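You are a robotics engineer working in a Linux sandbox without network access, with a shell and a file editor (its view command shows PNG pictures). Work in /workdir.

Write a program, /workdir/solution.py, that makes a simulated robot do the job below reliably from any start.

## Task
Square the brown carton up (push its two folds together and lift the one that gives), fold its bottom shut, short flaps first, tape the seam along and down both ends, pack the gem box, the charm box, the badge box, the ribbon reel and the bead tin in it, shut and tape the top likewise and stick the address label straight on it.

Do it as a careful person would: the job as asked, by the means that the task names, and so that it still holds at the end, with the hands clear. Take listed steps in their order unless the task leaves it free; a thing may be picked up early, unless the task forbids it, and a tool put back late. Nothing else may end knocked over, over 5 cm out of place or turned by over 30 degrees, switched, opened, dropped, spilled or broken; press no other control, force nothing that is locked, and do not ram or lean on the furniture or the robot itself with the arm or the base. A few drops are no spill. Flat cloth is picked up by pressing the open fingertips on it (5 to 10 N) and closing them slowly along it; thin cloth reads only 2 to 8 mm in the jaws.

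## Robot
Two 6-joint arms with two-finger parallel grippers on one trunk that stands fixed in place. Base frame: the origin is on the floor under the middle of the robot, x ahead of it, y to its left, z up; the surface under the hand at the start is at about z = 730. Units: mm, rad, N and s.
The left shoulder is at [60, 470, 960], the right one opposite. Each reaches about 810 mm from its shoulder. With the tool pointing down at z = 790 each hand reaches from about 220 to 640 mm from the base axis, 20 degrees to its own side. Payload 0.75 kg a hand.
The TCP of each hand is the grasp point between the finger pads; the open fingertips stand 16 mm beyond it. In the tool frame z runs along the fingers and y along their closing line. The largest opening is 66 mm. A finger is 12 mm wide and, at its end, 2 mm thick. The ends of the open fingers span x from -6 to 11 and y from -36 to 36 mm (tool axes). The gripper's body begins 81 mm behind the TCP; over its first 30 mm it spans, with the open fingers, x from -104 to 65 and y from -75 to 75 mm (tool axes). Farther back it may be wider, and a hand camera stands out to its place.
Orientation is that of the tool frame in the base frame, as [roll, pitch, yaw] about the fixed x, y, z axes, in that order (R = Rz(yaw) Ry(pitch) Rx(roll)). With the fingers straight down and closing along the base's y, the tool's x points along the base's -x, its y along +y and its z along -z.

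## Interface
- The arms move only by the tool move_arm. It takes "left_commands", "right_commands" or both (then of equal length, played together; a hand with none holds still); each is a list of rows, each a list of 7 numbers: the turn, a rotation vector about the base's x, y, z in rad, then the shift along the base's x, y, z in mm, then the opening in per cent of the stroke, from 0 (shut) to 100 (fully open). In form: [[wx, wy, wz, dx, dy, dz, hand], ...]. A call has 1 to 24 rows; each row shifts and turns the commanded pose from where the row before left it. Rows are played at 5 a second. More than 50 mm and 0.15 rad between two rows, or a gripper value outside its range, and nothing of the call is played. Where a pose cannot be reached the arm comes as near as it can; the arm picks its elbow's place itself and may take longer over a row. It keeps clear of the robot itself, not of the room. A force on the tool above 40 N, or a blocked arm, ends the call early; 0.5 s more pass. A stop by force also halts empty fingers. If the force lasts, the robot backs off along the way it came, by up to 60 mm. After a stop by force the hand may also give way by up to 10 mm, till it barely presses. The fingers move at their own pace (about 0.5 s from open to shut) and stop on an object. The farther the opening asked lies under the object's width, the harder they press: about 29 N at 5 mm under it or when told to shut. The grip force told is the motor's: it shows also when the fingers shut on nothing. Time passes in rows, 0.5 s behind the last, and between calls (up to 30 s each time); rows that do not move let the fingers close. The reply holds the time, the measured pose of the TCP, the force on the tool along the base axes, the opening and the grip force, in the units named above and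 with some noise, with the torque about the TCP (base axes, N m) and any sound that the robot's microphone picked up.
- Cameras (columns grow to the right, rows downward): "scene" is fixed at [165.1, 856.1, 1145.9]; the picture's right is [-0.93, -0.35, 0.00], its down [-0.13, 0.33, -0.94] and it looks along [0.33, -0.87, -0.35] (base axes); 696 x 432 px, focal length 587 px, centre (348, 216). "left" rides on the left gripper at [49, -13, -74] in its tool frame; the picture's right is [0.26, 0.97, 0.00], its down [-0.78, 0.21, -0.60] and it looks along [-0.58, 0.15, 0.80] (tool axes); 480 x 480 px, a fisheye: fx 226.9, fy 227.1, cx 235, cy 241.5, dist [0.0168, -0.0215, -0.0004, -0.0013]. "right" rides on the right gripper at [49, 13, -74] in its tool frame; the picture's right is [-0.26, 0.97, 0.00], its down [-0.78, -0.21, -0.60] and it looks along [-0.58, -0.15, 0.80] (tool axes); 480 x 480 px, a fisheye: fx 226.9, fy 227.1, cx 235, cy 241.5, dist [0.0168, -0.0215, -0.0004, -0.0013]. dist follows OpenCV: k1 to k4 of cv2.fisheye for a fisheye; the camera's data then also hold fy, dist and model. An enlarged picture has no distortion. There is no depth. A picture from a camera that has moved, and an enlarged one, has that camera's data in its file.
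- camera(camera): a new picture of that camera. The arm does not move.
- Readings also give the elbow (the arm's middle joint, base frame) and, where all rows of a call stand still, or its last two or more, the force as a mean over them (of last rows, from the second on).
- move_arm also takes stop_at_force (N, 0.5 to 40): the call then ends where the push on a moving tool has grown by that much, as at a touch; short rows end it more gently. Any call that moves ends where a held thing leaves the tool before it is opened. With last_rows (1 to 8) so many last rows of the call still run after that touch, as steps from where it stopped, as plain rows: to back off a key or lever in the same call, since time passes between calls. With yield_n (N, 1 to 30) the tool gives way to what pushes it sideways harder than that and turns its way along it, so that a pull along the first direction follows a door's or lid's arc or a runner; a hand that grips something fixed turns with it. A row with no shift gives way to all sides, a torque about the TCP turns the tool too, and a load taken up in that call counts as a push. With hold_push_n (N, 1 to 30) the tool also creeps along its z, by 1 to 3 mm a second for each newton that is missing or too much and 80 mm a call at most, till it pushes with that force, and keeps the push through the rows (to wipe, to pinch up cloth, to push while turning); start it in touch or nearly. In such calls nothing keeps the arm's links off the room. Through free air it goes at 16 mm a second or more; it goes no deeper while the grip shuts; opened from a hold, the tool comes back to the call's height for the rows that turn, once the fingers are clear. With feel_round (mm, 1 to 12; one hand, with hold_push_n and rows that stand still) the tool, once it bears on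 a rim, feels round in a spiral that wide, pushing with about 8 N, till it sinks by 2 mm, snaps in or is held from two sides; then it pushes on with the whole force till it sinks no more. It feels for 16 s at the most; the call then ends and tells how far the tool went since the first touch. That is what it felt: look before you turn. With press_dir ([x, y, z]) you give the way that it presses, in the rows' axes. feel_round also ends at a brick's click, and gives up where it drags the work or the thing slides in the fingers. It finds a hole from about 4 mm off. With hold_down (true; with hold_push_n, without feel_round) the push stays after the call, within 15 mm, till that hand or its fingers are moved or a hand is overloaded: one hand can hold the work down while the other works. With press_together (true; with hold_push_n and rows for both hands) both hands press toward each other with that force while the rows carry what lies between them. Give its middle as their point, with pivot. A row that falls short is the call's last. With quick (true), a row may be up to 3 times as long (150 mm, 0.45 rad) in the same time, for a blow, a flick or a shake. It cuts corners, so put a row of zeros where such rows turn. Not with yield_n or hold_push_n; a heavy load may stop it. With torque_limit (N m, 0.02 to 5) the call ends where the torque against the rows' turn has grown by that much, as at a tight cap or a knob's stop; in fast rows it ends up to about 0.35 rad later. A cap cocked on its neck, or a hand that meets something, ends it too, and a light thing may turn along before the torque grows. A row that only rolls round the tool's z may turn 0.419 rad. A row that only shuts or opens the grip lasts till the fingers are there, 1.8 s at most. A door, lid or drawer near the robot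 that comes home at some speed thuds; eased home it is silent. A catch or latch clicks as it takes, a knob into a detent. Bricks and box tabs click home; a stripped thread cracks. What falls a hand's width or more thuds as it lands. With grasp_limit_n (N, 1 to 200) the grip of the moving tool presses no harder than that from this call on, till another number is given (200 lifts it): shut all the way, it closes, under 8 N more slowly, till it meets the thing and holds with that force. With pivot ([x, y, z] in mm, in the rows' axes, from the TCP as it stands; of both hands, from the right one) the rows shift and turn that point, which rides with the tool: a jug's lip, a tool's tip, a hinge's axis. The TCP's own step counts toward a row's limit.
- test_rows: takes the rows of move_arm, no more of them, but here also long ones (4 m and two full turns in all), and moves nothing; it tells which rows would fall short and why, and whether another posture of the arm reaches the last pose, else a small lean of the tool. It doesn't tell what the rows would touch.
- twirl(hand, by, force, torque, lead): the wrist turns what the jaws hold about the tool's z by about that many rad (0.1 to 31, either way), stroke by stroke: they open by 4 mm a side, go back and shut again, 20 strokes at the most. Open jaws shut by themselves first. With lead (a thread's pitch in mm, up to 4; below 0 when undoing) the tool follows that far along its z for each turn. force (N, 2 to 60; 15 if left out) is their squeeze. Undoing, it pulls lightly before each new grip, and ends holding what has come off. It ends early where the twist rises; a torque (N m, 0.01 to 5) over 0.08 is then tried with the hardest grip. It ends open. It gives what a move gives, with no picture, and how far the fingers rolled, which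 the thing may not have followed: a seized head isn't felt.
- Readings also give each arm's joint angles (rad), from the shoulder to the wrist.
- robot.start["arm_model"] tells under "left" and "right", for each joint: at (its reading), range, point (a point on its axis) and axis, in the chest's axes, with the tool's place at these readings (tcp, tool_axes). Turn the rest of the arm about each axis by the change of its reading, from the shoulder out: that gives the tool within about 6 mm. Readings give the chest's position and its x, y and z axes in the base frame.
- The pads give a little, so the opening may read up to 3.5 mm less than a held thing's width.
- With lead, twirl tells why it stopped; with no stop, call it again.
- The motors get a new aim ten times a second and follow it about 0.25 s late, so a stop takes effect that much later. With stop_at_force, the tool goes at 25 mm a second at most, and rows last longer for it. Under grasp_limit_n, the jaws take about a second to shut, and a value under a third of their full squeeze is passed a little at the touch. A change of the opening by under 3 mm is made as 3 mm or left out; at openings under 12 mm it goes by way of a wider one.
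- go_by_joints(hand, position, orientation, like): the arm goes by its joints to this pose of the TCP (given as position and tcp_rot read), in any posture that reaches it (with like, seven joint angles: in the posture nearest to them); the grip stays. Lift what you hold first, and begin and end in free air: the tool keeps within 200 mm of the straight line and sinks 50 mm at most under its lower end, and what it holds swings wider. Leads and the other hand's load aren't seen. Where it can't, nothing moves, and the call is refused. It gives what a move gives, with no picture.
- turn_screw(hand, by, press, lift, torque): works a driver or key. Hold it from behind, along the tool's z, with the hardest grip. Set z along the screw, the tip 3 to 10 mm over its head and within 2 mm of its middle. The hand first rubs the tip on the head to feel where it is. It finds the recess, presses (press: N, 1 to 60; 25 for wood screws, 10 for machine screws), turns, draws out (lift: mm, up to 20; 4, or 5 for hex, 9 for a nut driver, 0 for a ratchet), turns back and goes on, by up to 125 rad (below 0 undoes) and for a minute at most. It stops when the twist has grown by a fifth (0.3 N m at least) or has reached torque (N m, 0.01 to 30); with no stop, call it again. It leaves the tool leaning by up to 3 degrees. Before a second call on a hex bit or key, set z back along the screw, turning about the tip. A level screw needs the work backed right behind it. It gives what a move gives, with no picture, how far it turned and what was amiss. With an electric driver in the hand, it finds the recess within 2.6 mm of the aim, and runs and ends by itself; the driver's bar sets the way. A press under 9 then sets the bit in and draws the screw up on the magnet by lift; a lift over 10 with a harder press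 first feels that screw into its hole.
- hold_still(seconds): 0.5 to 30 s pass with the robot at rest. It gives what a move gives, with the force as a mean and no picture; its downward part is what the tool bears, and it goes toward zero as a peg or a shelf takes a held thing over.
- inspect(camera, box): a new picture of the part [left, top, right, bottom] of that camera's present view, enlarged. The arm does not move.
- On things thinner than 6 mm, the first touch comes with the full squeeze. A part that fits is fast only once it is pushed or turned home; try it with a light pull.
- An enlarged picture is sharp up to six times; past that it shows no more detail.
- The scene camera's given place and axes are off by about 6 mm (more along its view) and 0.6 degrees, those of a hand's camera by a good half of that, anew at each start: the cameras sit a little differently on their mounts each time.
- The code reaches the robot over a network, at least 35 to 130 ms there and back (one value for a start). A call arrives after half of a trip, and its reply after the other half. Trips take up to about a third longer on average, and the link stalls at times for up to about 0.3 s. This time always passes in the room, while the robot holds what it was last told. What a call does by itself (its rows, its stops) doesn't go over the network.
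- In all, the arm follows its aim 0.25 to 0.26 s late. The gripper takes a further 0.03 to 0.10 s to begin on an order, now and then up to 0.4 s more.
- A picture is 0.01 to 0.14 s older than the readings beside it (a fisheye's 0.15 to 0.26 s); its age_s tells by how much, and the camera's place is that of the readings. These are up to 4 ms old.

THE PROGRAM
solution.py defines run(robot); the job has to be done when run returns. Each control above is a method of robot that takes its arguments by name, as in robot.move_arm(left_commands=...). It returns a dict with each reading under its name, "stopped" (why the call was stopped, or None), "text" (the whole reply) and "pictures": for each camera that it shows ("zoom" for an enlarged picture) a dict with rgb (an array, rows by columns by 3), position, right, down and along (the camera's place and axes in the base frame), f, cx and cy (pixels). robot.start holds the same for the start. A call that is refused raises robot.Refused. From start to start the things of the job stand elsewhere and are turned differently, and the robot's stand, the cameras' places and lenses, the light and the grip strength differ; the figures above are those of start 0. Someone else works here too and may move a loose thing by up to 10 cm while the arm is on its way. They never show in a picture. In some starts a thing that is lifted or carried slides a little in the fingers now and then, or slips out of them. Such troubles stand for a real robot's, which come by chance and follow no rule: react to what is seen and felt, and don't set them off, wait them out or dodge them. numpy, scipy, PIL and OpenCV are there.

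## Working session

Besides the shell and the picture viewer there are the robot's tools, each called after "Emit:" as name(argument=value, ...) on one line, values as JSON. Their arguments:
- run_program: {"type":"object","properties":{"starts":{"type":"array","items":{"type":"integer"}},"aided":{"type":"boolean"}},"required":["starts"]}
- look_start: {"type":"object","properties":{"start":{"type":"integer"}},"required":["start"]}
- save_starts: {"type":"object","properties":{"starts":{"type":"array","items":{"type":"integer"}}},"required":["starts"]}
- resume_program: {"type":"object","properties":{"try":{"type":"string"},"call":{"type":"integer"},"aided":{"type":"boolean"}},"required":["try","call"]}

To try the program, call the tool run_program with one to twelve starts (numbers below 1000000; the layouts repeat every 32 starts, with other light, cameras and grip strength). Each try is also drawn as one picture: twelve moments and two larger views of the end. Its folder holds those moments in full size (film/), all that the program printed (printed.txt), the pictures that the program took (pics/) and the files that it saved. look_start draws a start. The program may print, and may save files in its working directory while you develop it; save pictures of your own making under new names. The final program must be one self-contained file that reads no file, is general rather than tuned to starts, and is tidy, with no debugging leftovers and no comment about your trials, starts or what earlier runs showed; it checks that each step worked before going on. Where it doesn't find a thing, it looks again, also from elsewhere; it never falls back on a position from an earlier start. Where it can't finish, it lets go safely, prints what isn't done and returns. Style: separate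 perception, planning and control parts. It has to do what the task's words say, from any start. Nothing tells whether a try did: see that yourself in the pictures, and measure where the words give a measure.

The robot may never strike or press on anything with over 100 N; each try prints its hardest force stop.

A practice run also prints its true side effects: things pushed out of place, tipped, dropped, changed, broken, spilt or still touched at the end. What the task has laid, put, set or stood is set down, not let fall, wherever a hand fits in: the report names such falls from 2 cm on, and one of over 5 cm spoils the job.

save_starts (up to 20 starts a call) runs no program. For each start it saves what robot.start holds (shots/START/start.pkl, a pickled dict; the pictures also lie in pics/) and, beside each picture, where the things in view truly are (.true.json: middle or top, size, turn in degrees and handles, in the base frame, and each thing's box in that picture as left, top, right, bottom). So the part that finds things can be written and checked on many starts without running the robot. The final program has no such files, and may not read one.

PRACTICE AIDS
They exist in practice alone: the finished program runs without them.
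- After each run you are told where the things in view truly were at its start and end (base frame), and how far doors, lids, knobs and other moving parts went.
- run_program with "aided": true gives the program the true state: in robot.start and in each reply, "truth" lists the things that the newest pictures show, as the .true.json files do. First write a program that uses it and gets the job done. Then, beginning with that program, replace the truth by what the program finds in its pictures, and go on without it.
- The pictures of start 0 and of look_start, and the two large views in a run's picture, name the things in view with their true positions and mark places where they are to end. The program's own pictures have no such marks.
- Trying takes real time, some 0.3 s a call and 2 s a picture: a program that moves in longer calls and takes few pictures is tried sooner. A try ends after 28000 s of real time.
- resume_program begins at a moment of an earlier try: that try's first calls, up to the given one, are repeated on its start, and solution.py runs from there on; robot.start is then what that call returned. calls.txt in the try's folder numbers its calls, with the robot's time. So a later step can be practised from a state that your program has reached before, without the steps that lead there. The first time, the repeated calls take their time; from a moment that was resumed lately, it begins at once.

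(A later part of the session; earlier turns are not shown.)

```bash
cd /workdir; ls dev; ls runs | tail -5
```

```text
act0.py
act1.py
act2.py
cam.py
ctl0.py
e1.py
e10.py
e11.py
e12.py
e13.py
e14.py
e15.py
e16.py
e17.py
e18.py
e19.py
e2.py
e20.py
e21.py
e22.py
e23.py
e24.py
e25.py
e26.py
e27.py
e28.py
e29.py
e3.py
e30.py
e31.py
e32.py
e33.py
e4.py
e5.py
e6.py
e7.py
e8.py
e9.py
e_cal.py
gun0.py
kin.py
log.py
mk.sh
sfm.py
t1.py
t10.py
t11.py
t12.py
t13.py
t2.py
t3.py
t4.py
t5.py
t6.py
t7.py
t8.py
t9.py
t_kin.py
util.py
057_start1
058_start1
059_start1
060_start1
061_start1
```

```bash
cd /workdir/dev; cat kin.py cam.py
```

```text
import math
import time

import cv2
import numpy as np
from scipy import ndimage
from scipy.optimize import least_squares
from scipy.spatial.transform import Rotation, Slerp

# ---------------------------------------------------------------- geometry
TABLE = 730.0
UP = np.array([0.0, 0.0, 1.0])
SIDE = {'left': 1.0, 'right': -1.0}


def vec(*a):
    return np.array(a, float)


def unit(a):
    a = np.asarray(a, float)
    return a / max(np.linalg.norm(a), 1e-12)


def rot(axis, deg):
    return Rotation.from_rotvec(unit(axis) * math.radians(deg)).as_matrix()


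def rx(deg):
    return rot((1, 0, 0), deg)


def ry(deg):
    return rot((0, 1, 0), deg)


def rz(deg):
    return rot((0, 0, 1), deg)


def rotvec(R):
    return Rotation.from_matrix(R).as_rotvec()


def pose(R=None, p=(0, 0, 0)):
    T = np.eye(4)
    if R is not None:
        T[:3, :3] = R
    T[:3, 3] = p
    return T


def shift(x, y=None, z=None):
    return pose(None, x if y is None else (x, y, z))


def inv(T):
    return pose(T[:3, :3].T, -T[:3, :3].T @ T[:3, 3])


def apply(T, pts):
    return np.asarray(pts, float) @ T[:3, :3].T + T[:3, 3]


def frame(z, y):
    """Tool axes with the fingers along z and the closing line as near y as may be."""
    z = unit(z)
    x = unit(np.cross(y, z))
    return np.column_stack([x, np.cross(z, x), z])


def blend(A, B, s):
    R = Rotation.from_rotvec(s * rotvec(B[:3, :3] @ A[:3, :3].T)).as_matrix() @ A[:3, :3]
    return pose(R, A[:3, 3] + s * (B[:3, 3] - A[:3, 3]))


def gap(A, B):
    """Distance in mm and angle in rad between two poses."""
    return np.linalg.norm(A[:3, 3] - B[:3, 3]), np.linalg.norm(rotvec(A[:3, :3] @ B[:3, :3].T))


def wrap(deg, period=360.0):
    return (deg + period / 2) % period - period / 2


def heading(v):
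    return math.degrees(math.atan2(v[1], v[0]))


DOWN = frame((0, 0, -1), (0, 1, 0))

# ---------------------------------------------------------------- arm model
UPPER, FORE, HAND_LEN, BEND = 305.9, 300.0, 200.0, 0.1974
LOW = vec(-3.05, -1.81, 0.035, -3.05, -1.83, -3.05)
HIGH = vec(3.05, 1.22, 3.10, 3.05, 2.19, 3.05)


def shoulder(side):
    return vec(60.0, 470.0 * SIDE[side], 960.0)


def chain(side, q):
    """Tool pose, and the points and axes of the six joints."""
    s = -SIDE[side]
    d = math.degrees
    R1 = rz(d(s * q[0]))
    R2 = R1 @ ry(d(q[1]))
    R3 = R2 @ ry(d(q[2]))
    R4 = R3 @ rz(d(s * q[3]))
    R5 = R4 @ ry(d(q[4]))
    R6 = R5 @ rz(d(s * q[5]))
    top = shoulder(side)
    elbow = top + R2 @ vec(math.sin(BEND), 0, math.cos(BEND)) * UPPER
    wrist = elbow + R3[:, 2] * FORE
    points = np.array([top, top, elbow, wrist, wrist, wrist])
    axes = np.array([s * UP, R1[:, 1], R1[:, 1], s * R3[:, 2], R4[:, 1], s * R5[:, 2]])
    return pose(R6, wrist + R6[:, 2] * HAND_LEN), points, axes


def postures(side, T):
    """The two sets of joint angles (elbow up, wrist either way) that give a tool pose."""
    s = -SIDE[side]
    w = T[:3, 3] - T[:3, 2] * HAND_LEN - shoulder(side)
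    reach = np.linalg.norm(w)
    if not 120 < reach < UPPER + FORE - 0.5:
        return []
    inner = math.acos((UPPER ** 2 + reach ** 2 - FORE ** 2) / (2 * UPPER * reach))
    knee = math.pi - math.acos((UPPER ** 2 + FORE ** 2 - reach ** 2) / (2 * UPPER * FORE))
    turn = math.atan2(w[1], w[0])
    q1 = math.atan2(math.hypot(w[0], w[1]), w[2]) - inner - BEND
    q2 = knee + BEND
    M = (rz(math.degrees(turn)) @ ry(math.degrees(q1 + q2))).T @ T[:3, :3]
    options = []
    for sign in (1, -1):
        a = math.atan2(sign * M[1, 2], sign * M[0, 2])
        c = math.atan2(sign * M[2, 1], -sign * M[2, 0])
        options.append(vec(s * turn, q1, q2, s * a, sign * math.acos(np.clip(M[2, 2], -1, 1)), s * c))
    return options


def joints_for(side, T, near):
    """The posture for a tool pose that lies nearest to `near`; None out of reach."""
    options = [near + np.angle(np.exp(1j * (q - near))) for q in postures(side, T)]
    return min(options, key=lambda q: np.abs(q - near).sum()) if options else None


def between(poses, step=35.0, turn=0.11):
    """The path through some poses in small steps, without the first pose."""
    out = []
    for A, B in zip(poses, poses[1:]):
        d, a = gap(A, B)
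        n = max(1, math.ceil(max(d / step, a / turn)))
        out += [blend(A, B, (i + 1) / n) for i in range(n)]
    return out


def room(q):
    """How far in rad a posture is from the joints' ends, a straight elbow and a straight wrist."""
    return min((q - LOW).min(), (HIGH - q).min(), q[2] - 0.35, abs(q[4]) - 0.1)


def follow(side, poses, q):
    """Postures along a path from the posture q on, and the least room on the way."""
    out, least = [], room(q)
    for T in poses:
        nxt = joints_for(side, T, q)
        if nxt is None:
            return None, -9.0
        least = min(least, room(nxt), 1.0 - np.abs(nxt - q).max())
        q = nxt
        out.append(q)
    return out, least


def best_posture(side, poses, near=None):
    """The posture to begin a path in, and the least room on the way."""
    found = [(follow(side, between(poses), q)[1], q) for q in postures(side, poses[0])]
    if not found:
        return None, -9.0
    away = (lambda q: 0.0) if near is None else (lambda q: 0.01 * np.abs(q - near).sum())
    least, q = max(found, key=lambda f: min(f[0], 0.2) - away(f[1]))
    return q, least

# ---------------------------------------------------------------- cameras
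class View:
    """A picture with its camera: projects points and casts rays."""

    def __init__(self, pic, T=None):
        self.pic = pic
        self.rgb = np.ascontiguousarray(pic['rgb'])
        self.h, self.w = self.rgb.shape[:2]
        self.f = vec(pic['f'], pic.get('fy', pic['f']))
        self.c = vec(pic['cx'], pic['cy'])
        self.dist = np.asarray(pic['dist'], float) if pic.get('model') == 'fisheye' else None
        if T is None:
            u, _, vt = np.linalg.svd(np.column_stack([pic['right'], pic['down'], pic['along']]))
            T = pose(u @ vt, pic['position'])
        self.T = T

    def moved(self, T):
        return View(self.pic, T)

    @property
    def eye(self):
        return self.T[:3, 3]

    def _bent(self, t):
        k, t2 = self.dist, t * t
        return t * (1 + t2 * (k[0] + t2 * (k[1] + t2 * (k[2] + t2 * k[3]))))

    def pixel_of(self, p):
        """Pixels of points given in the camera's own axes."""
        if self.dist is None:
            return p[..., :2] / np.maximum(p[..., 2:], 1e-3) * self.f + self.c - 0.5
        r = np.maximum(np.hypot(p[..., 0], p[..., 1]), 1e-9)
        t = np.minimum(np.arctan2(r, p[..., 2]), 1.45)
        return p[..., :2] * (self._bent(t) / r)[..., None] * self.f + self.c - 0.5

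    def project(self, pts):
        return self.pixel_of((np.asarray(pts, float) - self.eye) @ self.T[:3, :3])

    def own_rays(self, px):
        m = (np.asarray(px, float) + 0.5 - self.c) / self.f
        if self.dist is None:
            d = np.concatenate([m, np.ones_like(m[..., :1])], -1)
            return d / np.linalg.norm(d, axis=-1, keepdims=True)
        r = np.maximum(np.linalg.norm(m, axis=-1), 1e-9)
        grid = np.linspace(0, 1.45, 300)
        t = np.interp(r, self._bent(grid), grid)
        return np.concatenate([m * (np.sin(t) / r)[..., None], np.cos(t)[..., None]], -1)

    def rays(self, px):
        return self.own_rays(px) @ self.T[:3, :3].T

    def on_plane(self, px, point, normal=UP):
        d = self.rays(px)
        point = vec(0, 0, point) if np.isscalar(point) else point
        return self.eye + d * (((point - self.eye) @ normal) / (d @ normal))[..., None]
```

```bash
cd /workdir/dev; cat ctl0.py log.py gun0.py act2.py; cat mk.sh ../last.sh
```

```text
class Rig:
    def __init__(self, robot):
        self.robot = robot
        self.r = robot.start
        self.off = {s: np.zeros(6) for s in SIDE}
        self.mount = {s: np.eye(4) for s in SIDE}
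        self.cmd = {s: self.read(s) for s in SIDE}
        self.qc = {s: self.q(s) for s in SIDE}
        self.aim = {s: self.q(s) for s in SIDE}
        self.bias = {s: np.zeros(6) for s in SIDE}
        self.push = {s: np.zeros(3) for s in SIDE}
        self.way = {s: np.zeros(6) for s in SIDE}
        self.grip = {s: min(100.0, self.r[s + '_width'] / 0.66) for s in SIDE}
        self.synced = set(); self.slip = {s: np.zeros(3) for s in SIDE}
        self.play_ = vec(4, 12, 6, 2.5, 2.5, 4.5) * 1e-3

    def read(self, s):
        return pose(Rotation.from_euler('xyz', self.r[s + '_tcp_rot']).as_matrix(), self.r[s + '_position'])

    def q(self, s):
        told = np.delete(self.r[s + '_joint angles'], 2)
        q = joints_for(s, self.read(s), told)
        return told if q is None or np.abs(q - told).max() > 0.03 else q

    def at(self, s):
        return shift(self.slip[s]) @ chain(s, self.q(s) + self.off[s])[0]

    def goal(self, s):
        return shift(self.slip[s]) @ chain(s, self.aim[s] + self.off[s])[0]

    def width(self, s):
        return self.r[s + '_width']

    def force(self, s):
        return np.array(self.r[s + '_force'])

    def send(self, Q, **opts):
        """Q: side -> list of commanded joint angles, one for each row"""
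        P = {s: [self.cmd[s]] for s in Q}
        for k in range(len(next(iter(Q.values())))):
            ends = {s: chain(s, Q[s][k])[0] for s in Q}
            n = max(1, math.ceil(max(max(d / 49, a / 0.145) for d, a in (gap(P[s][-1], ends[s]) for s in Q))))
            for s in Q:
                A = P[s][-1]
                P[s] += [blend(A, ends[s], (i + 1) / n) for i in range(n)]
        total = len(next(iter(P.values()))) - 1
        for a in range(0, total, 24):
            part = {s: P[s][a:a + 25] for s in Q}
            args = {s + '_commands': [[*map(float, rotvec(B[:3, :3] @ A[:3, :3].T)), *map(float, B[:3, 3] - A[:3, 3]), float(self.grip[s])]
                                      for A, B in zip(p, p[1:])] for s, p in part.items()}
            self.r = r = self.robot.move_arm(**args, **opts)
            if r['stopped'] or 'out of reach' in r['text']:
                print('STOP', r['stopped'], [l for l in r['text'].split('\n') if 'reach' in l])
                for s in SIDE:
                    if 'measured one' in r['text']:
                        self.cmd[s] = self.read(s)
                    elif s in Q:
                        c = [blend(A, B, t) for A, B in zip(part[s], part[s][1:]) for t in np.linspace(0, 1, 21)]
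                        self.cmd[s] = min(c, key=lambda T: np.dot(gap(T, self.read(s)), (1, 30)))
                    else: continue
                    self.qc[s] = joints_for(s, self.cmd[s], self.q(s)); self.aim[s] = self.q(s)
                    self.way[s][:] = 0; self.push[s] = np.zeros(3)
                return False
            for s in Q: self.cmd[s] = part[s][-1]
        for s in Q: self.qc[s] = Q[s][-1]
        return True

    def move(self, left=None, right=None, grip=None, step=35.0, turn=0.11, push=None, **opts):
        self.grip.update(grip or {})
        paths = {s: p if isinstance(p, list) else [p] for s, p in (('left', left), ('right', right)) if p is not None}
        dense = {s: [self.goal(s)] for s in paths}
        for k in range(len(next(iter(paths.values())))):
            n = max(max(d / step, a / turn) for d, a in (gap(dense[s][-1], paths[s][k]) for s in paths))
            n = max(1, math.ceil(n))
            for s in paths:
                A = dense[s][-1]
                dense[s] += [blend(A, paths[s][k], (i + 1) / n) for i in range(n)]
        Q = {}
        for s in paths:
            q = self.aim[s]; Q[s] = []
            f0 = self.push[s]; f1 = np.array((push or {}).get(s, (0, 0, 0)), float); self.push[s] = f1
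            for i, T in enumerate(dense[s][1:]):
                f = f0 + (f1 - f0) * (i + 1) / (len(dense[s]) - 1)
                nq = joints_for(s, shift(-self.slip[s]) @ T, q + self.off[s])
                if nq is None: raise RuntimeError('out of reach %s %s' % (s, T[:3, 3]))
                nq = nq - self.off[s]
                if (nq < LOW).any() or (nq > HIGH).any() or np.abs(nq - q).max() > 1.0: print('LIMIT', s, np.round(q, 2), np.round(nq, 2))
                self.way[s] = np.clip(self.way[s] + (nq - q) / 0.002, -1, 1)
                q = nq
                Q[s].append(q + self.bias[s] + self.way[s] * self.play_ + self.lean(s, q, f))
            self.aim[s] = q
        return self.send(Q, **opts)

    def settle(self, *sides, tol=1.0, tries=3):
        for _ in range(tries):
            Q = {}
            for s in sides:
                d, a = gap(self.at(s), self.goal(s))
                if d > tol or a > 0.012 * tol:
                    e = self.aim[s] - self.q(s)
                    self.bias[s] = self.qc[s] - self.q(s) - self.way[s] * self.play_ - self.lean(s, self.aim[s], self.push[s])
                    self.way[s] = np.where(np.abs(e) > 0.001, np.sign(e), self.way[s])
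                    Q[s] = [self.aim[s] + self.bias[s] + self.way[s] * self.play_ + self.lean(s, self.aim[s], self.push[s])] * 2
            if not Q: break
            self.send(Q)

    def hand(self, **grip):
        self.grip.update(grip)
        self.send({s: [self.qc[s]] * 3 for s in grip})

    def sync(self, s):
        q = self.q(s)
        C = shift(0, 0, 15) @ self.read(s)
        self.r = self.robot.go_by_joints(hand=s, position=[*map(float, C[:3, 3])], orientation=[*map(float, Rotation.from_matrix(C[:3, :3]).as_euler('xyz'))], like=[*map(float, np.insert(q, 2, 0))])
        self.cmd[s] = C; self.qc[s] = joints_for(s, C, q); self.aim[s] = self.q(s); self.synced.add(s)

    def fly(self, s, T, then=()):
        if s not in self.synced: self.sync(s)
        q0 = self.aim[s]
        q, least = best_posture(s, [shift(-self.slip[s]) @ A for A in (T, *then)], q0 + self.off[s])
        if least < 0.05: print('TIGHT', s, least, q)
        q = q - self.off[s]
        stops = [q0, q]
        if q0[4] * q[4] < 0:
            a, b = (q0 + q) / 2, (q0 + q) / 2
            a[4], b[4] = 0.3 * np.sign(q0[4]), 0.3 * np.sign(q[4])
            stops = [q0, a, b, q]
        Q = []
        self.bias[s] = np.zeros(6); self.push[s] = np.zeros(3)
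        for a, b in zip(stops, stops[1:]):
            fine = [chain(s, a + (b - a) * t)[0] for t in np.linspace(0, 1, 11)]
            n = math.ceil(max(np.abs(b - a).max() / 0.2, *(10 * max(d / 44, w / 0.135) for d, w in map(gap, fine, fine[1:]))))
            self.way[s] = np.clip(self.way[s] + (b - a) / 0.002, -1, 1)
            Q += [k + self.way[s] * self.play_ + self.lean(s, k, np.zeros(3)) for k in np.linspace(a, b, n + 1)[1:]]
        self.aim[s] = q
        self.send({s: Q})
        if np.abs(self.q(s) - q).max() > 0.3: raise RuntimeError('other posture %s %s' % (q, self.q(s)))
        return self.r

    def lean(self, s, q, f):
        T, pts, ax = chain(s, q)
        tau = np.einsum('ij,ij->i', ax, np.cross((T[:3, 3] - pts) / 1000, f))
        w = (pts[3] - pts[1]) / 1000; e = (pts[3] - pts[2]) / 1000; h = (T[:3, 3] - pts[3]) / 1000
        u = np.cross(ax[1], UP)
        sag = vec(0, -0.040 * (w + 0.3 * h) @ u, -0.030 * (e + 0.3 * h) @ u, 0, 0, 0)
        return tau / vec(60, 300, 250, 40, 50, 10) + sag

    def rows(self, s, poses):
        P = [self.goal(s)] + poses
        return [[*map(float, rotvec(B[:3, :3] @ A[:3, :3].T)), *map(float, B[:3, 3] - A[:3, 3]), float(self.grip[s])] for A, B in zip(P, P[1:])]

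    def adopt(self, s, push=(0, 0, 0)):
        """Take the measured pose as the aim, where the commanded pose is not known."""
        self.aim[s] = self.q(s); self.push[s] = np.array(push, float); self.way[s] = np.zeros(6)
        self.qc[s] = self.aim[s] + self.bias[s] + self.lean(s, self.aim[s], self.push[s]); self.cmd[s] = chain(s, self.qc[s])[0]

    def raw(self, left=None, right=None, **opts):
        args = {s + '_commands': [[*map(float, (r if len(r) == 6 else (0, 0, 0, *r))), float(self.grip[s])] for r in R] for s, R in (('left', left), ('right', right)) if R is not None}
        self.r = self.robot.move_arm(**args, **opts)
        extra = [l for l in self.r['text'].split('\n') if not l.startswith(('left_', 'right_', 't:', 'chest')) and 'joints allow' not in l]
        if extra: print('   >', extra)
        return self.r

import pickle as _pk
class _Log:
    """Development only: records every call."""
    def __init__(self, robot):
        self._r = robot; self.Refused = robot.Refused; self.start = robot.start; self.n = 0
        self._f = open('log.pkl', 'wb'); self._put('start', {}, robot.start); self.last = robot.start
    def _put(self, name, kw, r):
        d = {k: v for k, v in r.items() if k != 'pictures'}
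        d['pictures'] = {c: {k: v for k, v in p.items() if k != 'rgb'} for c, p in r.get('pictures', {}).items()}
        _pk.dump((self.n, name, kw, d), self._f); self._f.flush()
    def __getattr__(self, name):
        f = getattr(self._r, name)
        def g(**kw):
            r = f(**kw); self.n += 1; self._put(name, kw, r); self.last = r
            for l in r['text'].split('\n'):
                if any(w in l for w in ('sound', 'heard', 'microphone')): print('   [%d]' % self.n, l)
            return r
        return g

np.set_printoptions(precision=1, suppress=True, linewidth=200)
_OFF = {0: ([-0.8,-0.5,0.1,1.1,0.5,0.7],[-0.1,0.1,-0.5,1.2,-1.2,-3.1]), 1: ([-1.5, 0.2, 0.3, 5.5, -0.8, 1.8], [0.5, 1.3, -0.6, -3.0, 1.2, 0.1])}
def _keep(g, name, extra=None):
    d = {k: v for k, v in g.__dict__.items() if k not in ('robot', 'r')}
    _pk.dump((d, extra, g.robot.n), open('state_%s.pkl' % name, 'wb')); print('KEPT', name, 'after own call', g.robot.n, 't', g.r['t'])
def _load(g, run, name):
    d, extra, n = _pk.load(open('/workdir/runs/%s/state_%s.pkl' % (run, name), 'rb')); d.pop('slip',0); g.__dict__.update(d); return extra
def _truth(g, cam='scene', show=True, only=('carton',)):
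    r = g.robot.camera(camera=cam)
    T = {t['name']: t for t in r.get('truth', [])}
    if show:
        out = []
        for n, t in T.items():
            if not any(o in n for o in only) or 'inside' in n: continue
            if 'now' in t: out.append('%s=%.0f' % (''.join(w[0] for w in n.split()[2:]).upper(), t['now']))
            else: out.append('%s %s yaw %s tilt %s;' % (n, np.array(t.get('centre', t.get('top'))), t.get('yaw'), t.get('tilt')))
        print('  truth[%d]:' % g.robot.n, ' '.join(out))
    return T
def _st(g, tag, *sides):
    for s in sides or SIDE:
        print('%s[%d] %s' % (tag, g.robot.n, s[0]), g.at(s)[:3, 3], 'err', g.at(s)[:3, 3] - g.goal(s)[:3, 3], '%.1fdeg' % math.degrees(gap(g.at(s), g.goal(s))[1]), 'F', g.force(s), 'w', g.width(s))
def _zoom(g, centre, radius, cam='scene'):
    p = g.robot.start['pictures'].get('scene') if cam == 'scene' else None
    if p is None and cam == 'scene':
        if not hasattr(g.robot, 'scene_'): pass
        p = g.robot.__dict__.get('scene_') or g.robot.camera(camera='scene')['pictures']['scene']; g.robot.__dict__['scene_'] = p
    v = View(p); c = v.project(np.array(centre, float)); h = radius * v.f[0] / np.linalg.norm(v.eye - centre); w = h * 696 / 432
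    box = [max(0, int(c[0] - w)), max(0, int(c[1] - h)), min(696, int(c[0] + w)), min(432, int(c[1] + h))]
    return g.robot.inspect(camera='scene', box=box)
def _start(robot, n=1):
    g = Rig(_Log(robot))
    for s, o in zip(SIDE, _OFF[n]): g.off[s] = np.radians(o)
    g.slip={'left':vec(4,0,4),'right':vec(0,0,5.7)} if n==1 else g.slip
    return g
def _wall(T):
    for n in ('left wall','right wall'):
        if 'brown carton '+n in T: return T['brown carton '+n]['now']
    return 180-T['brown carton back wall']['now']
def tipat(R,tip,local=(0,0,16)): return pose(R,np.array(tip)-R@np.array(local))
sn=lambda a: math.sin(math.radians(a)); cs=lambda a: math.cos(math.radians(a))

def _carton(T):
    """carton frame: x=v (forward), y=-u (left), origin front wall centre on the table"""
    c=T['brown carton']; return pose(rz(c['yaw']+90),(*c['centre'][:2],730))
def _K(T):
    """body frame of the tube from the truth of its walls: x toward the top end, y left, z from the front wall to the back wall"""
    c=lambda n: np.array(T['brown carton'+n]['centre']) if 'brown carton'+n in T else None
    ax=None
    for n,sg in (('left wall',-1),('back wall',-1),('right wall',-1)):
        if 'brown carton '+n in T: ax=sg*np.array(T['brown carton '+n]['axis'])
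    return ax,c(''),c(' back wall'),c(' left wall'),c(' right wall')
def _all(g):
    T={}
    for cam in ('scene','left','right'): T.update(_truth(g,cam,show=False))
    print('  all[%d]:'%g.robot.n,' '.join('%s=%.0f'%(''.join(w[0] for w in n.split()[2:]).upper(),t['now']) for n,t in sorted(T.items()) if 'now' in t),*[np.round(a,2) if a is not None else None for a in _K(T)])
    return T
def _txt(g): 
    e=[l for l in g.r['text'].split('\n') if not l.startswith(('left_','right_','t:','chest','heard')) and 'joints allow' not in l]
    if e: print('    >',e)

def gunpose(S,s,z,th):
    a=vec(-sn(th),0,-cs(th)); b=vec(-cs(th),0,sn(th)); R=np.column_stack([a,b,np.cross(a,b)])
    return S@pose(R,(s,0,z))@shift(-141.5,50.5,0)
TAKE=pose(frame((sn(40),0,-cs(40)),(0,-1,0)),(-48,-17.5,-7))
HOLD=pose(frame((sn(50),0,-cs(50)),(0,-1,0)),(-48,-17.5,-9))
def _gun(g,cam='scene'):
    T=_truth(g,cam,show=False); t=T.get('red tape gun'); G=g.at('right')@inv(HOLD)
    print('   gun',t and (np.array(t['centre'])-G[:3,3],np.array(t['handles'][0])-apply(G,(-93.7,-17.8,0)),t['tilt']),'| carton',T.get('brown carton',{}).get('centre'),T.get('brown carton',{}).get('yaw'),[n for n in T if 'tape' in n and 'gun' not in n])
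    return T
def takegun(g,G):
    g.fly('right',shift(-20,0,100)@G@TAKE,then=[G@TAKE,shift(0,0,150)@G@TAKE])
    g.move(right=[G@shift(-15,0,50)@TAKE,G@shift(-15,0,4)@TAKE,G@TAKE],grip={'right':70},step=15); g.settle('right')
    g.hand(right=0)
    g.move(right=shift(0,0,200)@G@TAKE,step=15,push={'right':(0,0,5)})

def tumble(K0,K1,ext,clear=15,n=13):
    corners=np.array([(x,y,z) for x in ext for y in (-114,114) for z in (-78.5,78.5)])
    path=[]
    for t in np.linspace(0,1,n):
        K=blend(K0,K1,t); K[2,3]+=730-apply(K,corners)[:,2].min()+clear; path.append(K)
    return [K0]+path+[K1]
def flapgrip(al,sg,y=40): return pose(frame((cs(al),-sn(al),0),(0,0,sg)),(-103,y,76.5))
def _S(T,sign=1):
    """standing frame: x along the seam toward the left end, z up, origin on the table"""
    c=T['brown carton']; yaw=c['yaw']; p=np.array(c['centre'])
    t=vec(cs(yaw),sn(yaw),0); t*=np.sign(t@vec(-0.6,0.8,0)); h=vec(t[1],-t[0],0)
    return pose(rz(heading(t)),(*(p+sign*h*76.5)[:2],730))
def _fl(g,tag,cams=('scene',)):
    T={}
    for cam in cams: T.update(_truth(g,cam,show=False))
    c=T.get('brown carton',{})
    print(tag,'[%d]'%g.robot.n,c.get('centre'),c.get('yaw'),c.get('tilt'),' '.join('%s=%.0f'%(''.join(w[0] for w in n.split()[2:]).upper(),t['now']) for n,t in sorted(T.items()) if 'now' in t))
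    return T
RL=frame((-sn(45),0,-cs(45)),(0,-1,0))
def longpose(S,side,b,r=55,out=0,up=0,top=167,x=15):
    s=-SIDE[side]; R=frame((0,-sn(35),-cs(35)),(1,0,0)) if s>0 else RL
    return S@tipat(R,(x if s>0 else x-20*cs(b),s*(76.5+out-r*sn(b)+3.5*cs(b)),top+up+r*cs(b)+3.5*sn(b)),(1.5,0,16))
def shortpose(S,side,inward,up,top=163):
    s=SIDE[side]; R=frame((0,s*sn(20),-cs(20)),(-s,0,0))
    return S@tipat(R,(s*(111.75-inward),s*26,top+up),(1.5,0,16))
def _mid(T):
    a,b=(np.array(T['brown carton '+n]['centre']) for n in ('left wall','right wall'))
    return pose(rz(heading(a-b)),(*((a+b)/2)[:2],730))
def clampgrip(side,out=0,al=40,y=40,z=10):
    s=SIDE[side]; d=vec(0,0.707,0.707); n=vec(s,0,0)
    zt=-(n*cs(al)+d*sn(al)); xt=n*sn(al)-d*cs(al)
    return tipat(np.column_stack([xt,np.cross(zt,xt),zt]),(s*(113.5+out),y,z),(-4,0,16))
#!/bin/bash
cd /workdir/dev; cat "$@" > /workdir/solution.py; python3 -m py_compile /workdir/solution.py
#!/bin/bash
# montage of the zoom pictures of the newest run: cols scale [pattern]
rm -f /tmp/a.png; d=$(ls -dt /workdir/runs/*/ | head -1); echo $d
python3 /workdir/mont.py $1 $2 $(ls $d/pics/*${3:-zoom}*.png | sort -V | tail -${4:-12})
```

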